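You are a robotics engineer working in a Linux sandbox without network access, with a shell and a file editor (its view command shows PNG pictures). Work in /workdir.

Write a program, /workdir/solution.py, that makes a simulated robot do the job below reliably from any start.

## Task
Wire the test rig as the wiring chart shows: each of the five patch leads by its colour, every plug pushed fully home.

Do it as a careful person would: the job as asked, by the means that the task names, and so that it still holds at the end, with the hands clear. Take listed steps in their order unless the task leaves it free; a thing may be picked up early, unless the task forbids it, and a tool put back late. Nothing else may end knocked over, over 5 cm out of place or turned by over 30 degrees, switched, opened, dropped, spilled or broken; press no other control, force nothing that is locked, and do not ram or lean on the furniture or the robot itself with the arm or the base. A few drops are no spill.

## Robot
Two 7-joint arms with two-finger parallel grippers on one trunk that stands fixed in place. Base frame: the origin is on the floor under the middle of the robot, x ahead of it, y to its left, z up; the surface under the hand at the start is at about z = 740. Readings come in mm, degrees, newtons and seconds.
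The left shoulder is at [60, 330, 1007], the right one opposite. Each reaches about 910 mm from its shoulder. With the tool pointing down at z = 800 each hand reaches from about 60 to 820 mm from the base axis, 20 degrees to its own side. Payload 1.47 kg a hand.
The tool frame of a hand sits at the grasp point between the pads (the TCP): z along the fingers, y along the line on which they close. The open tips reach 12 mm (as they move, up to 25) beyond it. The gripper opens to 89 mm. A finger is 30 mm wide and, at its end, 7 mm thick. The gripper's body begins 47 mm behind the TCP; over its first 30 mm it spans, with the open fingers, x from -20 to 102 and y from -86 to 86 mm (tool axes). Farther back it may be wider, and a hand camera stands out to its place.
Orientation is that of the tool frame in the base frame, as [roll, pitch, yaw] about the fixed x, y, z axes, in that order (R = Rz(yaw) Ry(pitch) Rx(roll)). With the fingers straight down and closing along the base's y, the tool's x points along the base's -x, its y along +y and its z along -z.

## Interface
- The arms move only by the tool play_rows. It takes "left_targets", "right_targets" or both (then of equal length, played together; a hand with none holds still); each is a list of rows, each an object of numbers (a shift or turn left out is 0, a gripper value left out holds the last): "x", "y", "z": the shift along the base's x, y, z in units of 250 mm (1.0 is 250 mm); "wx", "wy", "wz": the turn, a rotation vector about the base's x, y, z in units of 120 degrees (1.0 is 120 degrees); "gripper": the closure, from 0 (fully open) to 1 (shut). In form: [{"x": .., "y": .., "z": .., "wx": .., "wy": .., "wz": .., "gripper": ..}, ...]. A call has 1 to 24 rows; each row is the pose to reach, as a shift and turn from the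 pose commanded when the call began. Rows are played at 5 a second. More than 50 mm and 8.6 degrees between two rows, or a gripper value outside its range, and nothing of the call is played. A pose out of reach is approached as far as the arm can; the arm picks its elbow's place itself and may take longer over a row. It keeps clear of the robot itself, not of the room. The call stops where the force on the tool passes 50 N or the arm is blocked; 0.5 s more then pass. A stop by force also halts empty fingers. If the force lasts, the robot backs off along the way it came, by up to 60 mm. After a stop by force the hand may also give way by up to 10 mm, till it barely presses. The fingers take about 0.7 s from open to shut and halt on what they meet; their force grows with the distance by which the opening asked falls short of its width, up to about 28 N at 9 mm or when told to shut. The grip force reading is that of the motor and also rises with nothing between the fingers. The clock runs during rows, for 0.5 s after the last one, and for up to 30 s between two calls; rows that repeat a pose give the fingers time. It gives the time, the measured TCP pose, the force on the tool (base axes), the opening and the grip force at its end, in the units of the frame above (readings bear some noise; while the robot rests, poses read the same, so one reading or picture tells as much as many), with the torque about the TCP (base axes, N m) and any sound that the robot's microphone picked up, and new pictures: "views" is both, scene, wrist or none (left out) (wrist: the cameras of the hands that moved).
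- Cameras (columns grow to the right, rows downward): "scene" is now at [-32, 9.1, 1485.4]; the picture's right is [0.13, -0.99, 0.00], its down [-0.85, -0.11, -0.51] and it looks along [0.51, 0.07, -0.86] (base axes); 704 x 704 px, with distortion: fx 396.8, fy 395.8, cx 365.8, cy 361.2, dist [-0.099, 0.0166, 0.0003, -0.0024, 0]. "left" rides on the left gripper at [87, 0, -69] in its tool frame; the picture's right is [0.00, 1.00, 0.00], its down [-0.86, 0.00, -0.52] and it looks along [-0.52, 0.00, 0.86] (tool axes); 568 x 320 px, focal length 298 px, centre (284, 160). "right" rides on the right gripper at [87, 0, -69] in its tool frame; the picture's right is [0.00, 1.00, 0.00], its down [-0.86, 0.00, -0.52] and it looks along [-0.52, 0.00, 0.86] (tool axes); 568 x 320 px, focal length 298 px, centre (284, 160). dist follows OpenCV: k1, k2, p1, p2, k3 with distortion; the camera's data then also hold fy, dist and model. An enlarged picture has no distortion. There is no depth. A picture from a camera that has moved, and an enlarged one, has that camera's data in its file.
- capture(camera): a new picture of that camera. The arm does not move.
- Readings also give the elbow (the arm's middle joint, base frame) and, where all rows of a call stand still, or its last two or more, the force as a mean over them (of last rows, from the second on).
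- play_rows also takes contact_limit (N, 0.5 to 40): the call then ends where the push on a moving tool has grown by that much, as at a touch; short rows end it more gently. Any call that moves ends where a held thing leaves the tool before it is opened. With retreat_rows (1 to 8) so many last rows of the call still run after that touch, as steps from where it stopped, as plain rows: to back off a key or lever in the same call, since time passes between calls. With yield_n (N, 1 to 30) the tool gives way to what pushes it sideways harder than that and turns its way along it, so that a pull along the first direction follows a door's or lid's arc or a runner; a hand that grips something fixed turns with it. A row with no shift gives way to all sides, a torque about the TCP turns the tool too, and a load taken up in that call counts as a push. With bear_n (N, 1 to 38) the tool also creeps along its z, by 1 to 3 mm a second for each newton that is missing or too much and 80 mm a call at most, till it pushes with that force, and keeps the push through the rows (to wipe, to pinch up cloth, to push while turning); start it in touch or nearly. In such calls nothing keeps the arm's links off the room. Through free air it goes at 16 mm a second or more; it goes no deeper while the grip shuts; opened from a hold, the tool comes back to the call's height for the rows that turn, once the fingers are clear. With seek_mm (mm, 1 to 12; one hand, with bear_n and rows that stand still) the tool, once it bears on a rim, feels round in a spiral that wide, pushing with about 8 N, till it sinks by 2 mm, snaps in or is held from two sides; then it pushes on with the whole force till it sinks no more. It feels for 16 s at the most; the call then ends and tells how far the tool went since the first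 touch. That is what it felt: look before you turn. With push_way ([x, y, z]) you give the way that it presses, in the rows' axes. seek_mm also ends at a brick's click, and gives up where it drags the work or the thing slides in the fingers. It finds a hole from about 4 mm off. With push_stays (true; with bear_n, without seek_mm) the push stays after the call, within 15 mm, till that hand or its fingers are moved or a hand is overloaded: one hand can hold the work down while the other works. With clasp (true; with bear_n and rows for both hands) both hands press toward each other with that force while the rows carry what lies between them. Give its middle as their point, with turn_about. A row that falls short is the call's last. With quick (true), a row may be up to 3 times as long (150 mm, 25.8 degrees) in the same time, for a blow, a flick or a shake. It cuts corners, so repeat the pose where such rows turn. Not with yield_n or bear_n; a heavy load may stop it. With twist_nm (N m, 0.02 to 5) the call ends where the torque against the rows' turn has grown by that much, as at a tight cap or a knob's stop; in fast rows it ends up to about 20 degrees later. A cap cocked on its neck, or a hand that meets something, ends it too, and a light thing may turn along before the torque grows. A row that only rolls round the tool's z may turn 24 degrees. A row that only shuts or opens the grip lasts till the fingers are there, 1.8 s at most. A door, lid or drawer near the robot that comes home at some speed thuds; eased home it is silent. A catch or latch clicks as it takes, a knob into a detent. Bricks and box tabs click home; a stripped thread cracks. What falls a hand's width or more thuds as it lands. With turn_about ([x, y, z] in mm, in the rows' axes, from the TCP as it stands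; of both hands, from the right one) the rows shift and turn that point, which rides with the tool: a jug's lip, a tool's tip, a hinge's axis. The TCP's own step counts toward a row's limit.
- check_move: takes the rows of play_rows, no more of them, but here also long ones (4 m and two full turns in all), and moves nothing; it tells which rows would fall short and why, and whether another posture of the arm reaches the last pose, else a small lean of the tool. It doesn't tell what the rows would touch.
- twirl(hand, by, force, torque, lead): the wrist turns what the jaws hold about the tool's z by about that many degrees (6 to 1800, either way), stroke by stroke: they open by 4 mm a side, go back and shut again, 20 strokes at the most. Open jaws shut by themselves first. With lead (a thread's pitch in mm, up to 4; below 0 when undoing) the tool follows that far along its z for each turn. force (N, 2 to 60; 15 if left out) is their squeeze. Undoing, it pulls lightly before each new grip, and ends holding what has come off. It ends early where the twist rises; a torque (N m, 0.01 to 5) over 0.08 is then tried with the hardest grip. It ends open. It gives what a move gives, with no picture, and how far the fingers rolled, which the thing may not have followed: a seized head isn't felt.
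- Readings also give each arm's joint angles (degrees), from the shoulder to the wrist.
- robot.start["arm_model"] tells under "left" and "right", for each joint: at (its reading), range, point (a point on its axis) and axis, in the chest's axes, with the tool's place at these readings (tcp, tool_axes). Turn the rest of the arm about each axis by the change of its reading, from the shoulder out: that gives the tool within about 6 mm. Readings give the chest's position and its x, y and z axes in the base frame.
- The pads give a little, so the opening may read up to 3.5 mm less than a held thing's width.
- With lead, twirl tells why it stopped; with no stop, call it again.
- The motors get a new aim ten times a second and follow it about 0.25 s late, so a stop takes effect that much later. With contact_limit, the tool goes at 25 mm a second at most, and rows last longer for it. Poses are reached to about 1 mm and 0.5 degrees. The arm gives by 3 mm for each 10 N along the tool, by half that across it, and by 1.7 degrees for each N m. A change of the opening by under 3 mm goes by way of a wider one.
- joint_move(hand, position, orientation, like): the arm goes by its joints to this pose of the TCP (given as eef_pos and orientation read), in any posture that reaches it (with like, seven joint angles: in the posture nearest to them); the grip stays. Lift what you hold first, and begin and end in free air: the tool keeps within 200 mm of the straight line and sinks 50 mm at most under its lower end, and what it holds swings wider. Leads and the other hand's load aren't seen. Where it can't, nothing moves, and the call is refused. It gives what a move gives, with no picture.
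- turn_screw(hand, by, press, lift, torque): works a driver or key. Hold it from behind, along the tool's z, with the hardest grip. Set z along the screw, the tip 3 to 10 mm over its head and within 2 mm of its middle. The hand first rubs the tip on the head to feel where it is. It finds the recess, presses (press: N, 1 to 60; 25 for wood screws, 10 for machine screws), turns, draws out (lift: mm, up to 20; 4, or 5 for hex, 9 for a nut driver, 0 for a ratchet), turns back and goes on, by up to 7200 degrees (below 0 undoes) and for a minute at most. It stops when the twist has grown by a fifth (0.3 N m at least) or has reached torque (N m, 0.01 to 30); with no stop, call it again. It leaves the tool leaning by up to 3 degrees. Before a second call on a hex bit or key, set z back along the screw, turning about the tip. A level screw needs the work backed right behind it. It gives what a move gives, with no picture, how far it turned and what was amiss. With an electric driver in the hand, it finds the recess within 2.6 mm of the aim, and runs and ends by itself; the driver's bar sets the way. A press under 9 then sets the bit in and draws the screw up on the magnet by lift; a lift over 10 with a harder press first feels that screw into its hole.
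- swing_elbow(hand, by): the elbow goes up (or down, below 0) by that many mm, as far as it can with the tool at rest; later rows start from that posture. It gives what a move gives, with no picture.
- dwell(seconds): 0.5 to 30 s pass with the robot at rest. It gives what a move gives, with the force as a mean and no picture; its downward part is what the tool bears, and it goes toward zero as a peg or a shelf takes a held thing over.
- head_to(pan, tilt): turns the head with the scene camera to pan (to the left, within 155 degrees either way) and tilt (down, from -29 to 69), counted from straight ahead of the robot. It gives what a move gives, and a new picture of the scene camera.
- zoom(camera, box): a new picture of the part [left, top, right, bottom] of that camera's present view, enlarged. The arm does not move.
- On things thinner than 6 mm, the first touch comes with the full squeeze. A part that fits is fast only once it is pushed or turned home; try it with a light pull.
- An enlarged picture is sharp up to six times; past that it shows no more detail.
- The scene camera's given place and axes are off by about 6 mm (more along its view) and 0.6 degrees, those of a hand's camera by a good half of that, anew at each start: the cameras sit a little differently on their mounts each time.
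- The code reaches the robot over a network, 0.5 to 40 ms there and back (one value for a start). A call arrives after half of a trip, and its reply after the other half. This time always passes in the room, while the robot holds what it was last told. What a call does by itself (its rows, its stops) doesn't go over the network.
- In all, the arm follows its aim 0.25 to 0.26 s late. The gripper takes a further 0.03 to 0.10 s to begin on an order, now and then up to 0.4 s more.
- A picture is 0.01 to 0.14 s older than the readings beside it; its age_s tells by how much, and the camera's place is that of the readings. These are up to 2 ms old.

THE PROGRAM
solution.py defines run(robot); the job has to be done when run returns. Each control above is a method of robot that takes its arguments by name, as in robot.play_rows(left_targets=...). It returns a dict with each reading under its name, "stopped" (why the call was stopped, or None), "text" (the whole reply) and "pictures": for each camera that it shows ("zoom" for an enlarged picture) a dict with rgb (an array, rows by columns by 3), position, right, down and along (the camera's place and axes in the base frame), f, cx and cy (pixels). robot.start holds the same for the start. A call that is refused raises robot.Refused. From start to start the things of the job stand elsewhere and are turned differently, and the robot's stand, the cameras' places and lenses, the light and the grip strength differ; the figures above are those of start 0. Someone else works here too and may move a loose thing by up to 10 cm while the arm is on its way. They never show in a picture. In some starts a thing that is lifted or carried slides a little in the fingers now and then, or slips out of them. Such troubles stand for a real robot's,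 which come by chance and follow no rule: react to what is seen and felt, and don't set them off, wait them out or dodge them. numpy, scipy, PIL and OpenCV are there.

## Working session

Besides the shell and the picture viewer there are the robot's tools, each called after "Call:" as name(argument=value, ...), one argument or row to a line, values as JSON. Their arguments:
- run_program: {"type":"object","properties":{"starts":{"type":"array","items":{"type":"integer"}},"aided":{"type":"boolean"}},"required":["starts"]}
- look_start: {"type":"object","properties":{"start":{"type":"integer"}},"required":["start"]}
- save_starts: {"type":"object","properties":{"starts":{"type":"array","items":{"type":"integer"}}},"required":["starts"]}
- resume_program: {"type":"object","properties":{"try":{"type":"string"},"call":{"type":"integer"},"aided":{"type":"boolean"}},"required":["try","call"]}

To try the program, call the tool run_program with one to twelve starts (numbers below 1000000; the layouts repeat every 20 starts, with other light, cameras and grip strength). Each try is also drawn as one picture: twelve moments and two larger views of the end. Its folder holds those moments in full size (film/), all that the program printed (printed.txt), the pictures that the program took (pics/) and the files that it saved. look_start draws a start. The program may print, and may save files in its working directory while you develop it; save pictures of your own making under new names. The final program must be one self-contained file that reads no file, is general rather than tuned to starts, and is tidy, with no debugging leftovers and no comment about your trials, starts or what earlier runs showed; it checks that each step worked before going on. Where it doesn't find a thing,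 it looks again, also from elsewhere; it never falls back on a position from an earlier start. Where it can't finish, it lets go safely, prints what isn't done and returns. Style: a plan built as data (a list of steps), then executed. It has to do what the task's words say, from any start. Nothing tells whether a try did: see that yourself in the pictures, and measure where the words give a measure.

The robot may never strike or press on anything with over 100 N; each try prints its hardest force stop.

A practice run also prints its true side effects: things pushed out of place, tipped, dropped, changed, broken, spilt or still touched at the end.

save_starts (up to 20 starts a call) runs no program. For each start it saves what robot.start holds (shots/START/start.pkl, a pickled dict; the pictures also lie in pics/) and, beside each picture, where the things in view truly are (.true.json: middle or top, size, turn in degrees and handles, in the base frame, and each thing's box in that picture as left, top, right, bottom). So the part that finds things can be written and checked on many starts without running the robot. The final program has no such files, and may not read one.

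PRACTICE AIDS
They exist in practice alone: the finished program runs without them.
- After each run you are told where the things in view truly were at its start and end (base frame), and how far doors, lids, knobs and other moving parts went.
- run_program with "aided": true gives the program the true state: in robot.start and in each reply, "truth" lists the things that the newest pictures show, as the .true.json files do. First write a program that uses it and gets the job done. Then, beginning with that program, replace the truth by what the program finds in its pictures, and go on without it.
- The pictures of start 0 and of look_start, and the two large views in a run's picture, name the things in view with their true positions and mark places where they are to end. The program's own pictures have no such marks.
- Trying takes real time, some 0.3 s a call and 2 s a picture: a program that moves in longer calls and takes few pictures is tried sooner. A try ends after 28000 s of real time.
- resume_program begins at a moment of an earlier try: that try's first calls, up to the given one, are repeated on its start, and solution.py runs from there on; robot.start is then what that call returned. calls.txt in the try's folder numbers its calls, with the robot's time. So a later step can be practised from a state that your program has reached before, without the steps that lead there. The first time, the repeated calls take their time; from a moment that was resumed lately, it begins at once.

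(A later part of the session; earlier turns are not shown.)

```bash
cd /workdir; cat src/b_see.py
```

```text
# ---------------------------------------------------------------- pictures

def camera_frame(picture):
    axes = np.stack([picture["right"], picture["down"], picture["along"]], 1)
    return Frame(np.array(picture["position"], float), Rotation.from_matrix(axes).as_matrix())


def sample(image, u, v):
    return cv2.remap(image, u.astype(np.float32), v.astype(np.float32), cv2.INTER_LINEAR,
                     borderMode=cv2.BORDER_REPLICATE)


class View:
    """A picture without distortion, scaled so that the load's grey panel reads 1."""

    def __init__(self, picture, mount_error, grey):
        self.given = camera_frame(picture)
        self.camera, self.f = nudged(self.given, mount_error), picture["f"]
        self.fingers, self.blind = [], []       # boxes that hide a plug; boxes against which it is not told
        self.centre = np.array([picture["cx"], picture["cy"]]) - 0.5
        self.image = cv2.GaussianBlur(picture["rgb"].astype(np.float32), (0, 0), 0.7) / np.float32(grey)

    def pixels(self, points, camera=None):
        p = inward(camera or self.camera, points)
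        return self.centre + self.f * p[..., :2] / np.maximum(p[..., 2:], 1.0)

    def scale(self, points):
        """Pixels to a mm at these points."""
        return self.f / np.maximum(inward(self.camera, points)[..., 2], 1.0)

    def shows(self, pixels, margin=0.0):
        size = np.array(self.image.shape[1::-1]) - 1
        return np.all((pixels >= margin) & (pixels <= size - margin), axis=-1)

    def ray(self, pixel):
        return self.camera.at, unit(self.camera.axes @ np.append((pixel - self.centre) / self.f, 1))

    def colours(self, pixels):
        return sample(self.image, np.atleast_2d(pixels[..., 0]), np.atleast_2d(pixels[..., 1]))


def colour_level(rgb, colour, strictness=1.0):
    """How far pixels lie beyond the level from which they count as of a lead colour."""
    if colour == "black":
        tint = np.maximum(np.ptp(rgb, axis=-1) - 0.03, 0)
        return -np.log(rgb.max(axis=-1) + 1.5 * tint + 0.05) - strictness * BLACK_LEVEL
    logs = np.log(rgb + 0.05)
    return np.min([logs @ np.float32(weights) - strictness * level for weights, level in HUES[colour]], axis=0)


def likeness(level):
    return np.clip(0.5 + level / 0.2, 0, 1)


def peak_offset(before, at, after):
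    return np.clip(0.5 * (after - before) / np.maximum(2 * at - before - after, 1e-9), -0.5, 0.5)


# ---------------------------------------------------------------- the rig and the chart

def ring_map(view, plane, half_size, step, radius, width):
    """On a plane's grid: how well a circle's edge lies round each point, from 0 to 1."""
    a, b = np.meshgrid(*(np.arange(-h, h + step / 2, step) for h in half_size), indexing="ij")
    pixels = view.pixels(outward(plane, np.stack([a, b, 0 * a], -1)))
    flat = cv2.GaussianBlur(np.sqrt(view.colours(pixels)), (0, 0), max(0.3 / step, 0.5))
    slope = (cv2.Sobel(flat, cv2.CV_32F, 0, 1) + 1j * cv2.Sobel(flat, cv2.CV_32F, 1, 0)) / (8 * step)
    edges = (slope ** 2).sum(axis=2) * view.shows(pixels)
    edges /= np.abs(edges) + 0.04 ** 2
    n = int((radius + 3 * width) / step)
    a, b = np.mgrid[-n:n + 1, -n:n + 1] * step
    ring = np.exp(-0.5 * ((np.hypot(a, b) - radius) / width) ** 2)
    return fftconvolve(edges, ring / ring.sum() * np.exp(-2j * np.arctan2(b, a)), "same").real


def ring_centre(view, guess, reach):
    """The middle of the socket ring near a point, at that point's height, or None."""
    step, half = 0.25, reach + RING_RADIUS + 2
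    if not view.shows(view.pixels(guess), RING_RADIUS * view.scale(guess)):
        return None
    score = ring_map(view, Frame(guess, np.eye(3)), (half, half), step, RING_RADIUS, 0.5)
    rim = int((RING_RADIUS + 2) / step)
    inner = score[rim:-rim, rim:-rim]
    i, j = np.add(np.unravel_index(inner.argmax(), inner.shape), rim)
    if score[i, j] < 0.45:
        return None
    cell = [i + peak_offset(*score[i - 1:i + 2, j]), j + peak_offset(*score[i, j - 1:j + 2])]
    return guess + np.append(np.array(cell) * step - half, 0)


def match_rings(view, pattern, guess, reach, plane, half_size):
    """The standing frame within reach (x, y, yaw) of a guess at which a pattern of rings fits
    best, and how well it fits."""
    score = ring_map(view, plane, half_size, 1.0, RING_RADIUS + 0.3, 1.0).astype(np.float32)
    eye = inward(plane, view.camera.at)
    best = np.array([*guess.at[:2], heading(guess)])
    for spans, steps, slack in ((reach, (5, 5, 1.5), 9), ((8, 8, 2), (1, 1, 0.5), 3)):
        blurred = cv2.GaussianBlur(maximum_filter(score, slack), (0, 0), 1.0)
        xs, ys, yaws = (c + np.arange(-s, s + d / 2, d) for c, s, d in zip(best, spans, steps))
        places = np.array(list(product(xs, ys, [guess.at[2]])))
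        fits = []
        for yaw in yaws:
            p = inward(plane, places[:, None] + pattern @ turn(UP * yaw).T)
            p = eye + (p - eye) * (eye[2] / (eye[2] - p[..., 2:]))
            fits.append(sample(blurred, p[..., 1] + half_size[1], p[..., 0] + half_size[0]).mean(axis=1))
        k, i = np.unravel_index(np.argmax(fits), (len(yaws), len(places)))
        best = np.array([*places[i, :2], yaws[k]])
    return standing(best[0], best[1], guess.at[2], best[2]), float(fits[k][i])


def match_rig(view, guess, reach):
    plane = Frame(guess.at + 55 * UP, np.eye(3))
    return match_rings(view, SOCKET_POINTS, guess, reach, plane, (reach[0] + 150, reach[1] + 220))


def match_chart(view, guess, reach):
    axes = guess.axes @ np.stack([CHART_UP, [0, 1, 0], np.cross(CHART_UP, [0, 1, 0])], 1)
    plane = Frame(outward(guess, 188 * CHART_UP), axes)
    return match_rings(view, CHART_DOTS, guess, reach, plane, (reach[0] + 120, reach[1] + 240))


def read_wiring(view, chart):
    """For each lead colour, the sockets whose dots in the chart's diagram have that colour."""
    spot = np.array([a * CHART_UP + [0, b, 0] for a, b in product((-2, -1, 0, 1, 2), repeat=2)])
    wiring = {colour: [] for colour in COLOURS}
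    for name, dot in zip(SOCKETS, CHART_DOTS):
        dot_pixels = view.pixels(outward(chart, dot + spot))
        rgb = np.median(view.colours(dot_pixels)[0], axis=0)
        levels = {colour: colour_level(rgb, colour, 0.55) for colour in COLOURS}
        colour = max(levels, key=levels.get)
        if levels[colour] > 0:
            wiring[colour].append(name)
    return wiring


def sight_rings(view, rig):
    """The numbers of the sockets whose rings a view shows near their places, and their pixels."""
    centres = [ring_centre(view, point, 5) for point in outward(rig, SOCKET_POINTS)]
    numbers = [k for k, centre in enumerate(centres) if centre is not None]
    return numbers, view.pixels(np.reshape([centres[k] for k in numbers], (-1, 3)))


def adjust(rig, sightings):
    """The rig's frame and each camera's error on its mount that best explain the sightings:
    (camera, view, socket numbers, their pixels)."""
    cameras = sorted({sighting[0] for sighting in sightings})

    def split(x):
        return standing(*x[:4]), dict(zip(cameras, x[4:].reshape(-1, 6)))

    def misfit(x):
        frame, errors = split(x)
        parts = [[(x[2] - TABLE_Z) / 2.0]]
        for camera, error in errors.items():
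            parts.append(error / np.repeat((6, 0.6) if camera == "scene" else (3.5, 0.35), 3))
        for camera, view, numbers, pixels in sightings:
            points = outward(frame, SOCKET_POINTS[numbers])
            miss = (view.pixels(points, nudged(view.given, errors[camera])) - pixels) / view.scale(points)[:, None]
            parts.append(miss.ravel() / (0.4 if camera == "scene" else 0.2))
        return np.concatenate(parts)

    start = np.concatenate([rig.at, [heading(rig)], np.zeros(6 * len(cameras))])
    rough = least_squares(misfit, start)
    return split(least_squares(misfit, rough.x, loss="soft_l1").x)


# ---------------------------------------------------------------- plugs

def plug_spots(view, colour, scale):
    """Places in a picture that look like a plug's body: (score, pixel, direction of the pin)."""
    zoom = 0.5 / scale
    glare = cv2.getStructuringElement(cv2.MORPH_ELLIPSE, (2 * int(5 * scale) + 1,) * 2)
    level = cv2.morphologyEx(colour_level(view.image, colour, (1 + PALEST[colour]) / 2), cv2.MORPH_CLOSE, glare)
    like = cv2.resize(likeness(level), None, fx=zoom, fy=zoom, interpolation=cv2.INTER_AREA)
    v, u = np.mgrid[-28:29:2, -28:29:2]
    angles = np.radians(np.arange(0, 360, 15))
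    responses = []
    for angle in angles:
        along = u * np.cos(angle) + v * np.sin(angle)
        side = np.abs(v * np.cos(angle) - u * np.sin(angle))
        parts = ((0.85, (side <= 4.5) & (np.abs(along) <= 12)),
                 (0.15, (side <= 1.5) & (along >= -24) & (along <= -16)),
                 (-0.5, (side >= 10) & (side <= 13) & (np.abs(along) <= 18)),
                 (-0.3, (side <= 6) & (along >= 21) & (along <= 26)),
                 (-0.25, (side >= 6) & (side <= 11) & (along >= -25) & (along <= -20)))
        kernel = sum(weight * mask / mask.sum() for weight, mask in parts)
        responses.append(cv2.filter2D(like, -1, kernel.astype(np.float32), borderType=cv2.BORDER_REPLICATE))
    best, which = np.max(responses, axis=0), np.argmax(responses, axis=0)
    spots = []
    for v, u in np.argwhere((best == maximum_filter(best, 7)) & (best > 0.42)):
        pixel, angle = (np.array([u, v]) + 0.5) / zoom - 0.5, angles[which[v, u]]
        spots.append((float(best[v, u]), pixel, np.array([np.cos(angle), np.sin(angle)])))
    kept = []
    for spot in sorted(spots, key=lambda s: -s[0]):
        if all(np.linalg.norm(spot[1] - other[1]) > 12 * scale for other in kept):
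            kept.append(spot)
    return kept


def outline(view, plug, colour):
    """Points on the outline of a plug where a view can show it, and their outward normals."""
    eye = inward(plug, view.camera.at)
    sight = along(eye, unit(-eye))

    def flat(points):
        p = inward(sight, points)
        return (p[..., :2] / p[..., 2:] * np.linalg.norm(eye)).astype(np.float32)

    core = np.array(list(product((-1, 1), repeat=3))) * (BODY - ROUNDING)
    hull = core[cv2.convexHull(flat(core), returnPoints=False)[:, 0]]
    points, normals = [], []
    for a, b in zip(hull, np.roll(hull, -1, axis=0)):
        normal = unit(np.cross(b - a, a - eye))
        normal *= np.sign(normal @ a)
        count = int(np.linalg.norm(flat(b) - flat(a)) / (2.0 if a[2] != b[2] else 0.8))
        for share in (np.arange(count) + 0.5) / max(count, 1):
            points.append(a + share * (b - a) + ROUNDING * normal)
            normals.append(normal)
    across = unit(np.cross(UP, eye) + 1e-9)
    clear = [p[2] > 0 or abs(p @ across) > BOOT[0][1] + 0.6 for p in points]
    for (z, radius), normal in product(np.linspace(*BOOT, 5), (across, -across)):
        points.append(z * UP + radius * normal)
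        normals.append(normal)
        clear.append(cv2.pointPolygonTest(flat(hull), flat(points[-1]).tolist(), True) < -ROUNDING - 0.8)
    points, normals = outward(plug, points)[clear], (normals @ plug.axes.T)[clear]
    seen = view.shows(view.pixels(points), 4)
    for boxes, depth in ((view.fingers, 1e6 if colour == "black" else 1), (view.blind, 1e6)):
        for box in boxes:
            seen &= crossings(box, view.camera.at, points - normals) > depth
    return points[seen], normals[seen]


def find_edges(view, plug, colour, reach):
    """Along the outline's normals: how many mm farther out the colour ends, and how surely."""
    points, normals = outline(view, plug, colour)
    if not len(points):
        return points, normals, np.zeros(0), np.zeros(0)
    step, pad = 0.2, 5
    offsets = np.arange(-round(reach / step) - pad, round(reach / step) + pad + 1) * step
    lines = points[:, None] + normals[:, None] * offsets[:, None]
    beside = 0.4 * np.cross(normals, unit(points - view.camera.at))[:, None]
    rgb = sum(view.colours(view.pixels(lines + k * beside)) for k in (-1, 0, 1)) / 3
    level = colour_level(rgb, colour, PALEST[colour])
    inside, outside = level[:, :-2 * pad], level[:, 2 * pad:]
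    sure = likeness(inside) * np.clip((inside - outside - 0.05) / 0.2, 0, 1)
    root = np.sqrt(rgb)
    slope = np.linalg.norm(root[:, pad + 1:1 - pad] - root[:, pad - 1:-1 - pad], axis=2)
    offsets = offsets[pad:-pad]
    score = slope * sure * (1 - 0.7 * likeness(outside)) * np.exp(-0.7 * (offsets / reach) ** 2)
    best = np.clip(np.argmax(score, axis=1), 1, len(offsets) - 2)
    rows = np.arange(len(points))
    found = offsets[best] + step * peak_offset(*(slope[rows, best + k] for k in (-1, 0, 1)))
    return points, normals, found, sure[rows, best] * np.clip(slope[rows, best] / 0.03, 0, 1)


def outline_share(view, plug, colour):
    """The share of a plug's outline that lies on edges of its colour."""
    _, _, found, sure = find_edges(view, plug, colour, 1.5)
    return float(np.sum(sure * np.exp(-(found / 0.7) ** 2)) / max(len(found), 12))


def fit_plug(views, plug, colour, prior=None, slack=(30, 30, 30, 60, 60, 30), reaches=(5, 3, 2, 1.2, 1)):
    """Move a plug's frame till its outline lies on the colour's edges in all views.  Slack says how
    far it may be from the prior, along and about the prior's axes.  Also gives each view's share
    of the outline that fits."""
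    prior = prior or plug
    for reach in reaches:
        edges = [find_edges(view, plug, colour, reach) for view in views]
        points, normals, found, sure = map(np.concatenate, zip(*edges))
        levers = np.radians(np.cross(points - plug.at, normals))
        slopes = np.vstack([np.hstack([normals @ prior.axes, levers @ prior.axes]), np.eye(6)])
        local = within(prior, plug)
        turned = np.degrees(np.cross(UP, local.axes[:, 2])) + heading(local) * UP
        wanted = np.concatenate([found, -local.at, -turned])
        change = np.zeros(6)
        for _ in range(5):
            left = (wanted - slopes @ change)[:-6]
            weight = np.append(np.sqrt(sure / (1 + (left / (0.25 * reach)) ** 2)) / 0.6, 1 / np.array(slack))
            change = np.linalg.lstsq(slopes * weight[:, None], wanted * weight, rcond=None)[0]
        plug = attached(prior, Frame(local.at + change[:3], turn(change[3:]) @ local.axes))
    return plug, np.array([outline_share(view, plug, colour) for view in views])


def stereo_plugs(views, colour, near, solids):
    """The plugs of a colour that two views show round a point, outside some solid boxes, as
    (share of the outline that fits, plug), the clearest first."""
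    spots = [plug_spots(view, colour, view.scale(near))[:7] for view in views]
    finds = []
    for (_, pixel, way), (_, other_pixel, _) in product(*spots):
        rays = [views[0].ray(pixel), views[1].ray(other_pixel)]
        middle, miss = closest_point(rays)
        if miss > 5 or middle[2] > TABLE_Z + 160 or inside(solids, middle + 15 * UP):
            continue
        sight = rays[0][1]
        flat = unit(views[0].ray(pixel + way)[1] - sight)
        fits = []
        for sign, dip, roll in product((1, -1), np.radians([-30, 0, 30, 60]), (-20, 20)):
            start = along(middle, unit(sign * flat * np.cos(dip) + sight * np.sin(dip)))
            fits.append(fit_plug(views, nudged(start, [0, 0, 0, 0, 0, roll]), colour, reaches=(6, 4, 3, 2)))
        plug, shares = fit_plug(views, max(fits, key=lambda fit: fit[1].sum())[0], colour, reaches=(2, 1.2, 1))
        whole = all(view.shows(view.pixels(plug.at), FRONT * view.scale(plug.at)) for view in views)
        if whole and shares.min() > 0.3 and shares.mean() > 0.55 and not inside(solids, plug.at):
            finds.append((shares.mean(), plug))
    kept = []
    for share, plug in sorted(finds, key=lambda find: -find[0]):
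        if all(np.linalg.norm(plug.at - other.at) > 11 for _, other in kept):
            kept.append((share, plug))
    return kept


def standing_plug(views, colour, socket):
    """The plug of a colour that stands in the socket at a point, or None."""
    home = Frame(socket + FRONT * UP, DOWN)
    for view in views:
        view.blind = [Box(Frame(socket, np.eye(3)), (-9, -9, 0), (9, 9, 7))]
    fits = [fit_plug(views, nudged(home, [0, 0, -rise, 0, 0, roll]), colour, home, (0.5, 0.5, 10, 1, 1, 60), (3, 2, 1))
            for rise, roll in product((0, 5, 10), (-22, 22))]
    plug, shares = max(fits, key=lambda fit: fit[1].sum())
    return plug if shares.sum() > 0.9 else None


def held_plug(views, colour, prior, width):
    """The plug between the pads, where it may have slid and turned.  A wide grip is on its edges."""
    fits = []
    for slide, tilt, roll in product((0, -7, 7), (0, -20, 20), (0,) if width < 14.5 else (-35, 35)):
        start = nudged(nudged(prior, [0, 0, slide, 0, tilt, 0]), [0, 0, 0, 0, 0, roll])
        fits.append(fit_plug(views, start, colour, prior, (8, 1, 8, 2, 25, 3 + abs(roll))))
    return max(fits, key=lambda fit: fit[1].sum())


def follow_pin(view, plug):
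    """A plug's frame, tipped about its y if the pin's edges then clearly fit better to a side view."""
    def fit(frame):
        across = unit(np.cross(frame.axes[:, 2], frame.at - view.camera.at))
        axis = outward(frame, np.outer(FRONT + np.arange(2, PIN - 2, 0.5), UP))
        lines = axis[:, None] + np.outer(np.add.outer([-PIN_RADIUS, PIN_RADIUS], [-0.35, 0.35]), across)
        steps = np.linalg.norm(np.diff(np.sqrt(view.colours(view.pixels(lines))), axis=1)[:, ::2], axis=2)
        return np.mean(steps / (steps + 0.06))

    changes = np.array(list(product(np.arange(-1, 1.1, 0.25), np.arange(-9, 9.1, 0.5))))
    frames = [nudged(nudged(plug, [shift, 0, FRONT, 0, tilt, 0]), [0, 0, -FRONT, 0, 0, 0]) for shift, tilt in changes]
    scores = [fit(frame) for frame in frames] - changes ** 2 @ [0.05, 0.001]
    return frames[scores.argmax()] if scores.max() > max(0.58, fit(plug) + 0.08) else plug


def clutter(view, plug):
    """How much contrast a view shows beside a plug, where the fingers come down."""
    strips = [[(-BODY[0], side * y, z) for y in range(14, 23)] for side, z in product((1, -1), range(-15, 15, 3))]
    rgb = view.colours(view.pixels(outward(along(plug.at, plug.axes[:, 2]), strips)))
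    return np.abs(np.diff(rgb, axis=1)).mean()
```

```bash
cd /workdir; cat dev/wrap.py dev/brief.sh dev/build.sh dev/ed.py dev/mont.py dev/resume.py dev/e4.py
```

```text
# ================================================================ development logging
import pickle as _pickle, time as _time, traceback as _tb
_D = dict(job=None, log=[], n=0, truth=[], ims=[], cpu=0)
import builtins as _b
_LINES = []
def print(*a):
    line = ' '.join(str(x) for x in a); _LINES.append(line)
    if not line.startswith(' ') and ' == ' not in line: _b.print(line)
def _desc(p):
    e = p.axes[:, 2]; q = along(p.at, e)
    return (f"c{outward(p,[0,0,3]).round(1).tolist()} psi {np.degrees(np.arctan2(-e[1],-e[0])):.0f} tilt {90-np.degrees(np.arcsin(-e[2])):.1f} "
            f"roll {(heading(within(q,p))+45)%90-45:.0f}")
def _true(colour, at=None):
    T = [t for t in _D['truth'] if t['name'] == colour + ' banana plug']
    if at is not None and T: T = [min(T, key=lambda t: np.linalg.norm(np.array(t['centre']) - at))]
    return [(t['centre'], t.get('yaw'), t.get('tilt')) for t in T]
def _overlay(view, plug, colour, text='', size=260, mm=36):
    c = view.pixels(outward(plug, [0, 0, 3])); k = size / 2 / (mm * view.scale(plug.at))
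    M = np.array([[k, 0, size / 2 - k * c[0]], [0, k, size / 2 - k * c[1]]])
    im = cv2.warpAffine(np.clip(view.image * 150, 0, 255).astype(np.uint8), M, (size, size), flags=cv2.INTER_CUBIC)
    P, n, f, w = find_edges(view, plug, colour, 1.5)
    for a, ww, ff in zip(view.pixels(P), w, f):
        q = M @ np.append(a, 1); cv2.circle(im, (int(q[0] * 16), int(q[1] * 16)), 14, (0, 255, 255) if ww > .5 and abs(ff) < .6 else (255, 0, 255), -1, cv2.LINE_AA, 4)
    q = M @ np.append(view.pixels(pin_tip(plug)), 1); cv2.circle(im, (int(q[0] * 16), int(q[1] * 16)), 30, (255, 255, 0), 1, cv2.LINE_AA, 4)
    cv2.putText(im, text, (3, 13), 0, .42, (255, 255, 255), 1, cv2.LINE_AA)
    return im
_call0 = Body.call
def _call(self, control, **kw):
    r = _D['reply'] = _call0(self, control, **kw); _D['n'] += 1
    if r.get('truth'): 
        names = {t['name'] for t in r['truth']}
        _D['truth'] = r['truth'] + [t for t in _D['truth'] if t['name'] not in names]
    if control in ('play_rows', 'joint_move'):
        h = kw.get('hand') or ('left' if 'left_targets' in kw else 'right')
        extra = [l for l in r['text'].split('\n') if not l.startswith(('left_', 'right_', 'chest', 'head', 'clock', 'left j', 'right j', 'stops so'))]
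        if VERBOSE or extra:
            print(f"    {r['clock']:.1f} {h[0]} n{len(kw.get(h+'_targets',[]))}", self.pose(h).round(1).tolist(), 'F', r.get(h+'_mean force', r[h+'_contact_force']), 'w', self.width(h), r[h + '_finger_force'],
                  'q', np.round(r[h + '_joint angles']).astype(int).tolist(), 'el', round(r[h + '_elbow'][2]), ' | '.join(extra).replace('the force on the tool changed by as much as was asked','touch').split('; the commanded')[0][:170])
    return r
Body.call = _call
_reach0 = Body.can_reach
def _reach(self, hand, poses):
    ok = _reach0(self, hand, poses)
    if not ok: print('   cannot reach', hand, poses[-1].round(0).tolist())
    return ok
Body.can_reach = _reach
_look0 = Eyes.look
def _look(self, camera, point, span):
    v = _look0(self, camera, point, span); s = self.body.state
    v.index = len(_D['log'])
    _D['log'].append((camera, _D['reply']['pictures']['zoom'], {k: x for k, x in s.items() if k != 'pictures'},
                      dict(error=self.errors[camera], grey=self.greys[camera], point=point, step=_D.get('step'), grips={k: tuple(g) for k, g in _D['job'].grips.items()}, rig=_D['job'].rig and tuple(_D['job'].rig), truth=_D['truth'], seated=dict(_D['job'].seated))))
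    return v
Eyes.look = _look
_stereo0 = stereo_plugs
def stereo_plugs(views, colour, near, solids):
    R = _stereo0(views, colour, near, solids)
    print(f'  stereo #{views[0].index}', colour, near.round(0).tolist(), 'true', _true(colour))
    for _, p in R:
        sh = [round(outline_share(v, p, colour), 2) for v in views]
        print('     found', _desc(p), sh, 'clutter', round(float(sum(clutter(v, p) for v in views)), 3))
        _D['ims'] += [_overlay(v, p, colour, f'#{v.index} stereo {s}') for v, s in zip(views, sh)]
    return R
_fit0 = fit_plug
def fit_plug(views, plug, colour, *a, **k):
    r = _fit0(views, plug, colour, *a, **k); _D['fit'] = (views, colour, r); return r
def _wrap(name, after=None):
    f0 = getattr(Job, name)
    def f(self, *a, **k):
        _D['job'] = self
        if name in ('connect', 'calibrate', 'find_rig', 'read_chart', 'inspect', 'recover', 'look_round', 'park', 'examine', 'lay_again', 'put_down'):
            if name in ('connect', 'calibrate', 'inspect'): _D['step'] = (name, *a)
            if name in ('connect', 'inspect'): _snapshot(self, (name, *a))
            print(f"{self.body.state.get('clock')} call {_D['n']} == {name} {a} cpu {_time.process_time():.0f}")
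        try: r = f0(self, *a, **k)
        finally:
            if after: after(self, *a)
        return r
    setattr(Job, name, f)
def _a_rig(s, *a):
    if s.rig: print('  rig', s.rig.at.round(1), round(heading(s.rig), 2), {k: e.round(2).tolist() for k, e in s.eyes.errors.items()}, [(c, len(n)) for c, _, n, _ in s.sightings], {k: g.round().tolist() for k, g in s.eyes.greys.items()})
def _a_chart(s, *a):
    if s.chart: print('  chart', s.chart.at.round(0), round(heading(s.chart), 1), s.wiring)
def _a_plug(s, hand, plug, colour):
    views, _, (p, sh) = _D['fit']; _D['colour'] = colour
    print(f'  refit #{views[0].index}', _desc(p), sh.round(2), 'true', _true(colour, p.at))
    _D['ims'] += [_overlay(v, p, colour, f'#{v.index} pre {x:.2f}') for v, x in zip(views, sh)]
def _a_close(s, hand, plug, grip, pose):
    _snapshot(s, ('closed', hand, _D['colour']))
    print('  closed', hand, 'pose', pose.round(0).tolist(), 'nominal', grip.at.round(1), 'held', hand in s.grips and s.grips[hand].at.round(1), 'w', s.body.width(hand), 'true', _true(_D['colour'], plug.at))
_stand0 = standing_plug
def standing_plug(views, colour, socket):
    p = _stand0(views, colour, socket)
    print(f'  standing #{views[0].index}', colour, p and ((p.at - socket - FRONT * UP).round(1).tolist(), [round(outline_share(v, p, colour), 2) for v in views]))
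    _D['ims'] += [_overlay(v, p or Frame(socket + FRONT * UP, DOWN), colour, f'#{v.index} stand {bool(p)}') for v in views]
    return p
_settle0 = Body.settle
def _settle(self, hand, local, target, tol):
    n = _D['n']; _settle0(self, hand, local, target, tol); _D['tip'] = (hand, local, target)
    if tol < 1: print('   settled', _D['n'] - n, (outward(self.frame(hand), local) - target).round(1))
Body.settle = _settle
_move0 = Body.move
def _move(self, hand, *p, **k):
    r = _move0(self, hand, *p, **k)
    if k.get('touch') == 6: print('   probe', r, (outward(self.frame(hand), _D['tip'][1]) - _D['tip'][2] + 4 * UP).round(1))
    return r
Body.move = _move
def _a_grip(s, hand, colour, socket):
    views = _D['fit'][0]; g = s.grips[hand]; p = attached(s.body.frame(hand), g); sh = [outline_share(v, p, colour) for v in views]
    print(f'  grip #{views[0].index}', _desc(p), np.round(sh, 2), 'true', _true(colour, p.at), 'held', g.at.round(1), 'slant', round(np.degrees(np.arctan2(g.axes[2, 2], g.axes[0, 2])), 1),
          'anchors', [(v.camera.at - nudged(v.given, s.eyes.errors[c]).at).round(1).tolist() for v, c in zip(views, (hand, other_hand(hand)))])
    _D['ims'] += [_overlay(v, p, colour, f'#{v.index} grip {x:.2f}') for v, x in zip(views, sh)]
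def _a_connect(s, colour, socket): print('  after', socket, s.socket(socket).round(1), _true(colour))
_way0 = Job.way_in
def _way(self, hand, socket):
    yaw, poses = _way0(self, hand, socket)
    print('  way in', hand, 'yaw', round(SIDE[hand] * (yaw - heading(self.rig))), 'gate rise', round(poses[-2][2] - poses[-1][2]), 'cramp', round(cramp(hand, poses)))
    return yaw, poses
Job.way_in = _way
for _n, _a in dict(find_rig=_a_rig, calibrate=_a_rig, read_chart=_a_chart, sight_plug=_a_plug, close_on=_a_close, follow_rig=lambda s: print('  rig now', s.rig.at.round(1), round(heading(s.rig), 2)), park=None, examine=None, lay_again=None, put_down=None, sight_grip=_a_grip, connect=_a_connect, recover=None, look_round=None, inspect=None).items():
    if hasattr(Job, _n): _wrap(_n, _a)
def _snapshot(job, label):
    e = job.eyes
    pics = {k: {**{a: b for a, b in p.items() if a != 'rgb'}, 'shape': p['rgb'].shape} for k, p in e.pictures.items()}
    _D.setdefault('states', []).append(dict(label=label, clock=job.body.state.get('clock'), state=_pickle.dumps(dict(
        pics=pics, mounts={k: tuple(m) for k, m in e.mounts.items()}, errors=e.errors, greys=e.greys, rig=tuple(job.rig), chart=tuple(job.chart), wiring=job.wiring,
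        seated=job.seated, entered=job.entered, hints=job.hints, grips={k: tuple(m) for k, m in job.grips.items()}, body={k: v for k, v in job.body.state.items() if k not in ('pictures', 'truth')}))))
def _restore(robot, blob):
    s = _pickle.loads(blob); start = robot.start
    pics = {k: {**p, 'rgb': np.zeros(p['shape'], np.uint8)} for k, p in s['pics'].items()}
    robot.start = {**s['body'], **start, 'pictures': pics}
    job = _D['job'] = Job(robot); e = job.eyes
    e.mounts = {k: Frame(*m) for k, m in s['mounts'].items()}; e.errors, e.greys = s['errors'], s['greys']
    job.rig, job.chart = Frame(*s['rig']), Frame(*s['chart']); job.grips = {k: Frame(*m) for k, m in s['grips'].items()}
    job.wiring, job.seated, job.entered, job.hints = s['wiring'], s['seated'], s['entered'], s['hints']
    return job
_recover0 = Job.recover
def _recover(self):
    _D['troubles'] = _D.get('troubles', 0) + 1
    if _D['troubles'] > globals().get('MAX_TROUBLES', 5): raise RuntimeError('too many troubles')
    _recover0(self)
Job.recover = _recover
_run0 = run
def run(robot):
    try: (globals().get('experiment') or _run0)(robot)
    except Exception: print(_tb.format_exc())
    _pickle.dump(_D['log'], open('log.pkl', 'wb')); _pickle.dump(_D.get('states'), open('states.pkl', 'wb'))
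    ims = _D['ims']
    for k in range(0, len(ims), 28):
        part = ims[k:k + 28] + [0 * ims[0]] * (-len(ims[k:k + 28]) % 7)
        cv2.imwrite(f'fits{k // 28}.png', np.vstack([np.hstack(part[i:i + 7]) for i in range(0, len(part), 7)])[:, :, ::-1])
    print('calls', _D['n'], 'pictures', len(_D['log']), 'cpu', round(_time.process_time()))
    open('dev.txt', 'w').write('\n'.join(_LINES) + '\n')
#!/bin/bash
# short view of a run's log
grep -v "refit #\|settled\|heard: snap\|standing #\|rig now\|^  rig \|^  chart\|^    *found\|  closed \|probe False\|^  File\|^    [a-z~]" /workdir/runs/$1/dev.txt | cut -c1-${2:-190}
#!/bin/bash
# build.sh final | dev [verbose] [experiment file]
cd /workdir
cat src/a_head.py src/b_see.py src/c_move.py src/d_job.py > solution.py
if [ "$1" != final ]; then echo "VERBOSE = ${2:-0}" >> solution.py; cat dev/wrap.py >> solution.py; [ -n "$3" ] && cat "$3" >> solution.py; fi
python3 -c "import solution"
def sub(path, old, new):
    path={'a':'src/a_head.py','b':'src/b_see.py','c':'src/c_move.py','d':'src/d_job.py','w':'dev/wrap.py'}.get(path,path)
    s=open('/workdir/'+path).read(); assert s.count(old)==1, (path, s.count(old), old); open('/workdir/'+path,'w').write(s.replace(old,new))
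def cut(path, start, end, new):
    path={'a':'src/a_head.py','b':'src/b_see.py','c':'src/c_move.py','d':'src/d_job.py','w':'dev/wrap.py'}.get(path,path)
    s=open('/workdir/'+path).read(); a=s.index(start); b=s.index(end,a); open('/workdir/'+path,'w').write(s[:a]+new+s[b:])
import sys,pickle,cv2,numpy as np
def mont(ims,cols,out,names=None,scale=1):
    if len({i.shape[:2] for i in ims})>1: ims=[cv2.resize(i,None,fx=min(1,400/i.shape[0]),fy=min(1,400/i.shape[0]),interpolation=cv2.INTER_AREA) for i in ims]
    ims=[cv2.resize(i,None,fx=scale,fy=scale,interpolation=cv2.INTER_AREA if scale<1 else cv2.INTER_CUBIC) for i in ims]
    h=max(i.shape[0] for i in ims); w=max(i.shape[1] for i in ims)
    rows=-(-len(ims)//cols); M=np.zeros((rows*h,cols*w,3),np.uint8)
    for k,i in enumerate(ims):
        i=np.ascontiguousarray(i[:,:,::-1]) if i.ndim==3 else cv2.cvtColor(i,cv2.COLOR_GRAY2BGR)
        if names: cv2.putText(i,str(names[k]),(4,16),0,.55,(255,0,255),2)
        M[k//cols*h:k//cols*h+i.shape[0],k%cols*w:k%cols*w+i.shape[1]]=i
    cv2.imwrite(out,M)
if __name__=='__main__':
    L=pickle.load(open(sys.argv[1]+'/log.pkl','rb'))
    if len(sys.argv)==2: print([(i,l[0]) for i,l in enumerate(L)]); sys.exit()
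    idx=eval(sys.argv[2])
    mont([L[i][1]['rgb'] for i in idx],int(sys.argv[3]),'/workdir/v/a.png',[f'{i} {L[i][0]}' for i in idx],float(sys.argv[4]) if len(sys.argv)>4 else 1)
import sys,pickle
run=sys.argv[1]; S=pickle.load(open(f'/workdir/runs/{run}/states.pkl','rb'))
calls=[l.split() for l in open(f'/workdir/runs/{run}/calls.txt') if l[0].isdigit()]
def call(s): return [c[0] for c in calls if abs(float(c[1])-s['clock'])<.11 and c[3] in ('play_rows','joint_move')]
if len(sys.argv)==2:
    for k,s in enumerate(S): print(k,s['label'],s['clock'],call(s))
else:
    s=S[int(sys.argv[2])]; print(s['label'],'resume at call',call(s))
    open('/workdir/dev/eR.py','w').write(f"BLOB = {s['state']!r}\n"+open(sys.argv[3]).read())
def watch(job, colour, label):
    r = job.body.call('zoom', camera='scene', box=[150, 150, 550, 550])
    P = [(t['centre'], t.get('tilt')) for t in r['truth'] if t['name'] == colour + ' banana plug']
    T = job.body.frame('left').at
    print(label, job.body.state['clock'], [(inward(job.rig, c).round().tolist(), t) for c, t in P if np.linalg.norm(c - T) > 50], 'hand', inward(job.rig, T).round().tolist())
def experiment(robot):
    job = _restore(robot, BLOB); b = job.body
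    colour, socket, hand = 'red', 'SUPPLY +', 'left'
    m0 = Body.move
    def m(self, *a, **k):
        r = m0(self, *a, **k); watch(job, colour, 'moved'); return r
    Body.move = m
    job.lay_other_end(hand, colour, socket)
    Body.move = m0
    job.enter(hand, colour, socket)
    job.push_home(hand, colour, socket)
    for step in [('connect', 'red', 'BRIDGE DC +'), ('look_round',), ('connect', 'black', 'SUPPLY -'), ('connect', 'black', 'BRIDGE DC -'), ('connect', 'green', 'SUPPLY EARTH'), ('connect', 'green', 'BRIDGE EARTH')]:
        attempt(job, *step)
```

```bash
cd /workdir; dev/brief.sh 018_start119 230; cat runs/018_start119/printed.txt | tail -30; ls runs/018_start119
```

```text
0.0 call 0 == park ('left',) cpu 2
4.0 call 2 == park ('right',) cpu 2
8.4 call 4 == find_rig () cpu 2
13.8 call 10 == read_chart () cpu 3
13.8 call 12 == calibrate ('left',) cpu 4
31.1 call 24 == calibrate ('right',) cpu 5
47.6 call 36 == look_round () cpu 7
50.9 call 41 == connect ('yellow', 'LOAD 10 OHM') cpu 8
  stereo #15 yellow [320.0, -305.0, 752.0] true [([323.0, -266.0, 751.0], -99.0, 90), ([317.0, -305.0, 751.0], -99.0, 90)]
  way in right yaw 15 gate rise 10 cramp 0
  grip #18 c[398.8, -177.9, 840.8] psi -11 tilt 3.7 roll 5 [0.9  0.84] true [([399.0, -178.0, 840.0], -106.0, 4)] held [-8.8  0.1 25.7] slant 56.4 anchors [[-0.7, 0.1, 0.0], [0.3, -0.4, -0.0]]
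  after LOAD 10 OHM [ 399.5 -178.4  795.6] [([289.0, -42.0, 755.0], 168.0, 60), ([399.0, -179.0, 807.0], -106.0, 0)]
101.7 call 70 == connect ('yellow', 'BRIDGE OUT A') cpu 14
  stereo #20 yellow [251.0, -66.0, 761.0] true [([289.0, -42.0, 755.0], 168.0, 60), ([399.0, -179.0, 807.0], -106.0, 0)]
  way in right yaw 0 gate rise 10 cramp 0
  grip #23 c[435.0, -57.9, 840.7] psi 6 tilt 1.8 roll 7 [0.89 0.85] true [([435.0, -58.0, 840.0], 179.0, 2)] held [-8.1  0.  25.2] slant 58.5 anchors [[-0.4, -0.3, 0.0], [0.1, -0.3, 0.0]]
  after BRIDGE OUT A [433.1 -58.9 795.6] [([433.0, -59.0, 807.0], 179.0, 0), ([399.0, -179.0, 807.0], -106.0, 0)]
138.8 call 95 == connect ('red', 'SUPPLY +') cpu 18
  stereo #25 red [310.0, 405.0, 752.0] true [([306.0, 443.0, 751.0], -88.0, 90), ([307.0, 403.0, 751.0], -88.0, 90)]
  way in left yaw 15 gate rise 10 cramp 0
  grip #28 c[401.6, 157.0, 862.2] psi 8 tilt 1.7 roll -6 [0.93 0.84] true [([401.0, 157.0, 862.0], -76.0, 2)] held [-9.5  0.1 27. ] slant 58.2 anchors [[0.2, -0.1, 0.0], [-0.1, -0.2, 0.0]]
  after SUPPLY + [401.9 157.6 815.6] [([295.0, 46.0, 758.0], 117.0, 53), ([401.0, 157.0, 827.0], -75.0, 0)]
191.7 call 124 == connect ('red', 'BRIDGE DC +') cpu 25
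  stereo #30 red [252.0, 49.0, 761.0] true [([295.0, 46.0, 758.0], 117.0, 53), ([401.0, 157.0, 827.0], -75.0, 0)]
  way in left yaw 0 gate rise 10 cramp 0
  grip #33 c[436.2, 35.7, 836.7] psi -1 tilt 41.9 roll -0 [0.75 0.95] true [([435.0, 36.0, 836.0], 95.0, 42)] held [-6.9  0.9 29.9] slant 18.1 anchors [[-0.3, -0.0, 0.0], [-0.1, 0.1, 0.0]]
  after BRIDGE DC + [434.2  33.1 795.6] [([435.0, 36.0, 836.0], 95.0, 42), ([401.0, 157.0, 827.0], -75.0, 0)]
connect red BRIDGE DC +: the red plug has slid too far in the fingers
215.7 call 141 == recover () cpu 31
215.7 call 141 == put_down ('left',) cpu 31
    225.3 l n14 [222.4, 37.1, 779.1, 0.1, 0.1, 10.1] F [0.9, 0.5, 0.5] w 13.1 22.7 q [60, 1, -3, 152, 15, 34, -136] el 1299 stopped in row 13 (left hand): touch
230.5 call 147 == park ('left',) cpu 31
235.9 call 149 == connect ('red', 'BRIDGE DC +') cpu 31
235.9 call 149 == look_round () cpu 31
  stereo #38 red [260.0, 49.0, 752.0] true [([255.0, 49.0, 748.0], 100.0, 84), ([401.0, 157.0, 827.0], -75.0, 0)]
    257.8 l n5 [273.3, 51.0, 782.5, 11.0, -0.2, 36.7] F [-0.6, -0.4, 0.0] w 21.8 0.2 q [78, 22, -42, 131, 43, 69, -164] el 1263 stopped in row 3 (left hand): touch
  way in left yaw 0 gate rise 10 cramp 0
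    262.8 l n19 [290.1, 46.3, 873.2, -1.1, 0.0, -13.3] F [-0.4, -0.2, -0.6] w 0.0 18.4 q [78, -18, -23, 153, -28, 39, -104] el 1300 stopped in row 13 (left hand): the held thing left the tool
  after BRIDGE DC + [434.2  33.1 795.6] [([304.0, 60.0, 751.0], 99.0, 80), ([401.0, 157.0, 827.0], -75.0, 0)]
connect red BRIDGE DC +: the plug left the fingers
262.8 call 171 == recover () cpu 35
265.4 call 173 == park ('left',) cpu 35
270.0 call 175 == connect ('red', 'BRIDGE DC +') cpu 35
270.0 call 175 == look_round () cpu 35
  stereo #44 red [308.0, 61.0, 752.0] true [([304.0, 60.0, 751.0], 98.0, 80), ([401.0, 157.0, 827.0], -75.0, 0)]
  after BRIDGE DC + [434.2  33.1 795.6] [([304.0, 60.0, 750.0], 96.0, 79), ([401.0, 157.0, 827.0], -75.0, 0)]
connect red BRIDGE DC +: the red plug has to be laid down afresh
293.3 call 193 == recover () cpu 40
293.3 call 193 == put_down ('left',) cpu 40
    302.9 l n15 [225.7, 48.5, 769.7, 0.2, -0.3, 10.1] F [1.1, 0.3, 0.7] w 13.4 23.0 q [108, 2, -51, 153, 20, 32, -140] el 1298 stopped in row 15 (left hand): touch
308.1 call 199 == park ('left',) cpu 40
312.5 call 201 == connect ('black', 'SUPPLY -') cpu 40
312.5 call 201 == look_round () cpu 40
  stereo #50 black [311.0, 328.0, 752.0] true [([309.0, 367.0, 751.0], -88.0, 90), ([310.0, 327.0, 751.0], -88.0, 90)]
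    342.0 l n22 [298.5, 332.0, 925.8, 0.8, -0.3, 33.2] F [-0.8, -0.1, -0.4] w 0.1 18.9 q [74, -38, -67, 136, -21, 95, -152] el 1251 stopped in row 13 (left hand): the held thing left the tool
  after SUPPLY - [401.2 109.6 815.6] [([306.0, 367.0, 751.0], -92.0, 90), ([293.0, 318.0, 751.0], -91.0, 90)]
connect black SUPPLY -: the plug left the fingers
342.0 call 221 == recover () cpu 47
344.7 call 223 == park ('left',) cpu 47
347.3 call 225 == connect ('black', 'SUPPLY -') cpu 47
347.3 call 225 == look_round () cpu 47
  stereo #56 black [309.0, 366.0, 752.0] true [([306.0, 367.0, 751.0], -92.0, 90), ([293.0, 318.0, 751.0], -91.0, 90)]
  way in left yaw 0 gate rise 10 cramp 0
  grip #59 c[401.7, 110.2, 862.1] psi 143 tilt 1.1 roll -38 [0.97 0.88] true [([401.0, 110.0, 861.0], -91.0, 1)] held [-9.4  0.3 26.4] slant 61.2 anchors [[0.3, -0.1, 0.0], [0.1, 0.0, -0.0]]
  after SUPPLY - [401.2 109.6 815.6] [([401.0, 109.0, 827.0], -91.0, 1), ([293.0, 29.0, 759.0], -46.0, 49)]
401.5 call 258 == connect ('black', 'BRIDGE DC -') cpu 54
  stereo #61 black [252.0, 2.0, 761.0] true [([401.0, 109.0, 827.0], -91.0, 1), ([293.0, 29.0, 759.0], -46.0, 49)]
  way in left yaw 0 gate rise 10 cramp 0
  grip #64 c[397.6, 35.2, 842.5] psi -33 tilt 1.0 roll -30 [0.95 0.9 ] true [([397.0, 35.0, 842.0], 0.0, 1)] held [-2.3  0.2 26.6] slant 44.4 anchors [[-0.3, 0.2, -0.0], [-0.1, -0.0, 0.0]]
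    434.6 l n9 [380.1, 31.4, 843.6, -0.8, -0.5, -45.9] F [-0.7, -0.2, 0.3] w 13.6 22.8 q [71, 0, -18, 148, -91, 34, -47] el 1301 stopped in row 6 (left hand): touch
   probe True [ 1.7 -2.5  0.2]
  grip #66 c[399.3, 33.8, 840.3] psi -1 tilt 0.1 roll 0 [0.98 0.95] true [([399.0, 34.0, 840.0], 0.0, 0)] held [-2.2  0.2 26.6] slant 44.5 anchors [[0.0, -0.0, -0.0], [-0.1, 0.0, -0.0]]
  after BRIDGE DC - [399.3  33.6 795.6] [([401.0, 109.0, 827.0], -91.0, 0), ([399.0, 33.0, 807.0], 0.0, 0)]
447.0 call 289 == connect ('blue', 'LOAD COM') cpu 63
  stereo #68 blue [313.0, -341.0, 752.0] true [([311.0, -341.0, 751.0], -99.0, 90), ([305.0, -380.0, 751.0], -99.0, 90)]
  way in right yaw 15 gate rise 10 cramp 0
  grip #71 c[363.0, -125.7, 843.2] psi -14 tilt 2.8 roll 2 [0.96 0.94] true [([363.0, -126.0, 843.0], -106.0, 2)] held [-9.1  0.5 25.6] slant 57.2 anchors [[-0.2, 0.1, 0.0], [0.4, -0.7, -0.0]]
  after LOAD COM [ 362.2 -125.9  795.6] [([283.0, -46.0, 758.0], -136.0, 53), ([362.0, -126.0, 807.0], -106.0, 0)]
501.8 call 320 == connect ('blue', 'BRIDGE OUT B') cpu 69
501.8 call 320 == park ('right',) cpu 69
  stereo #73 blue [252.0, -14.0, 761.0] true [([283.0, -46.0, 758.0], -136.0, 53), ([362.0, -126.0, 807.0], -106.0, 0)]
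  way in right yaw 0 gate rise 10 cramp 0
  grip #76 c[380.2, -59.9, 840.0] psi 10 tilt 1.9 roll 11 [0.95 0.89] true [([380.0, -60.0, 839.0], 179.0, 2)] held [-3.6  0.1 25.4] slant 50.4 anchors [[-0.3, -0.3, 0.0], [0.2, -0.6, 0.0]]
  after BRIDGE OUT B [381.1 -58.2 795.6] [([381.0, -58.0, 807.0], 179.0, 0), ([362.0, -126.0, 807.0], -106.0, 0)]
542.2 call 348 == connect ('green', 'SUPPLY EARTH') cpu 73
  stereo #78 green [315.0, 254.0, 752.0] true [([311.0, 291.0, 751.0], -88.0, 90), ([312.0, 251.0, 751.0], -88.0, 90)]
  way in left yaw 15 gate rise 10 cramp 0
  grip #81 c[366.4, 133.3, 860.8] psi -174 tilt 1.7 roll -8 [0.96 0.91] true [([366.0, 133.0, 860.0], -77.0, 2)] held [-5.   0.3 29.5] slant 53.7 anchors [[-0.0, -0.1, 0.0], [0.0, 0.2, -0.0]]
  after SUPPLY EARTH [365.6 134.  815.6] [([365.0, 133.0, 827.0], -75.0, 1), ([290.0, 48.0, 758.0], -45.0, 51)]
594.5 call 375 == connect ('green', 'BRIDGE EARTH') cpu 81
  stereo #83 green [252.0, 26.0, 761.0] true [([365.0, 133.0, 827.0], -75.0, 1), ([290.0, 48.0, 758.0], -45.0, 51)]
    612.9 l n2 [296.4, 59.7, 784.2, -8.7, -24.1, 3.9] F [0.11, -1.29, 2.63] w 14.1 22.8 q [126, -20, -90, 159, 16, 14, -169] el 1280 heard: thud
  way in left yaw 0 gate rise 10 cramp 0
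  grip #86 c[367.8, -1.9, 836.4] psi 33 tilt 6.1 roll 33 [0.69 0.74] true [([367.0, -4.0, 836.0], -11.0, 10)] held [-0.2 -1.1 34.3] slant 40.2 anchors [[0.0, 0.0, 0.0], [-0.1, -0.2, -0.0]]
    623.3 l n9 [336.7, -1.2, 848.2, -0.9, 3.7, -50.1] F [0.1, -0.2, 1.5] w 13.3 23.0 q [75, 2, -8, 146, -81, 46, -48] el 1300 stopped in row 6 (left hand): touch
   probe True [-0.5  0.7 -0.2]
  grip #88 c[363.7, -2.3, 840.0] psi 77 tilt 2.5 roll -13 [0.83 0.74] true [([363.0, -3.0, 839.0], -11.0, 4)] held [ 0.  -1.7 34.1] slant 39.9 anchors [[-0.1, 0.2, -0.0], [-0.2, -0.3, 0.0]]
    633.1 l n8 [338.4, -4.3, 836.7, -0.3, 5.8, -50.8] F [-1.16, 0.89, 9.92] w 12.7 23.0 q [75, 6, -7, 144, -81, 48, -48] el 1294 stopped in row 5 (left hand): the held thing left the tool
    634.2 l n8 [338.4, -5.4, 836.5, 0.2, 5.5, -51.3] F [-3.53, 2.59, 9.79] w 12.9 23.7 q [75, 6, -7, 144, -81, 49, -46] el 1292 stopped in row 3 (left hand): the held thing left the tool
  after BRIDGE EARTH [363.8  -2.  795.6] [([365.0, 133.0, 827.0], -75.0, 0), ([363.0, -3.0, 812.0], -3.0, 1)]
connect green BRIDGE EARTH: the green plug did not snap into BRIDGE EARTH
637.1 call 407 == recover () cpu 88
639.4 call 409 == park ('left',) cpu 88
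643.8 call 411 == connect ('green', 'BRIDGE EARTH') cpu 88
643.8 call 411 == examine ('BRIDGE EARTH',) cpu 88
  after BRIDGE EARTH [363.8  -2.  795.6] [([365.0, 134.0, 827.0], -75.0, 0), ([363.0, -3.0, 807.0], 0.0, 1)]
664.4 call 426 == inspect () cpu 89
669.2 call 433 == connect ('red', 'BRIDGE DC +') cpu 95
669.2 call 433 == look_round () cpu 95
  stereo #101 red [331.0, 20.0, 752.0] true [([320.0, 18.0, 761.0], 89.0, 44), ([401.0, 157.0, 827.0], -76.0, 0)]
  after BRIDGE DC + [434.2  33.1 795.6] [([320.0, 17.0, 762.0], 89.0, 45), ([401.0, 157.0, 827.0], -76.0, 0)]
connect red BRIDGE DC +: the hand has no room at BRIDGE DC +
Traceback (most recent call last):
<run_path>.Trouble: the hand has no room at BRIDGE DC +

During handling of the above exception, another exception occurred:

Traceback (most recent call last):
RuntimeError: too many troubles

calls 450 pictures 104 cpu 106
    self.enter(hand, colour, socket)
    ~~~~~~~~~~^^^^^^^^^^^^^^^^^^^^^^
  File "solution.py", line 1124, in enter
    yaw, poses = self.way_in(hand, socket)
                 ~~~~~~~~~~~^^^^^^^^^^^^^^
  File "solution.py", line 1354, in _way
    yaw, poses = _way0(self, hand, socket)
                 ~~~~~^^^^^^^^^^^^^^^^^^^^
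  File "solution.py", line 1100, in way_in
    raise Trouble(f"the hand has no room at {socket}")
<run_path>.Trouble: the hand has no room at BRIDGE DC +

During handling of the above exception, another exception occurred:

Traceback (most recent call last):
  File "solution.py", line 1383, in run
    try: (globals().get('experiment') or _run0)(robot)
         ~~~~~~~~~~~~~~~~~~~~~~~~~~~~~~~~~~~~~~^^^^^^^
  File "solution.py", line 1234, in run
    attempt(job, *step)
    ~~~~~~~^^^^^^^^^^^^
  File "solution.py", line 1221, in attempt
    job.recover()
    ~~~~~~~~~~~^^
  File "solution.py", line 1378, in _recover
    if _D['troubles'] > globals().get('MAX_TROUBLES', 5): raise RuntimeError('too many troubles')
                                                          ^^^^^^^^^^^^^^^^^^^^^^^^^^^^^^^^^^^^^^^
RuntimeError: too many troubles

calls 450 pictures 104 cpu 106
calls.txt
dev.txt
film
film.png
fits0.png
fits1.png
fits2.png
fits3.png
fits4.png
log.pkl
pics
printed.txt
solution.py
states.pkl
```

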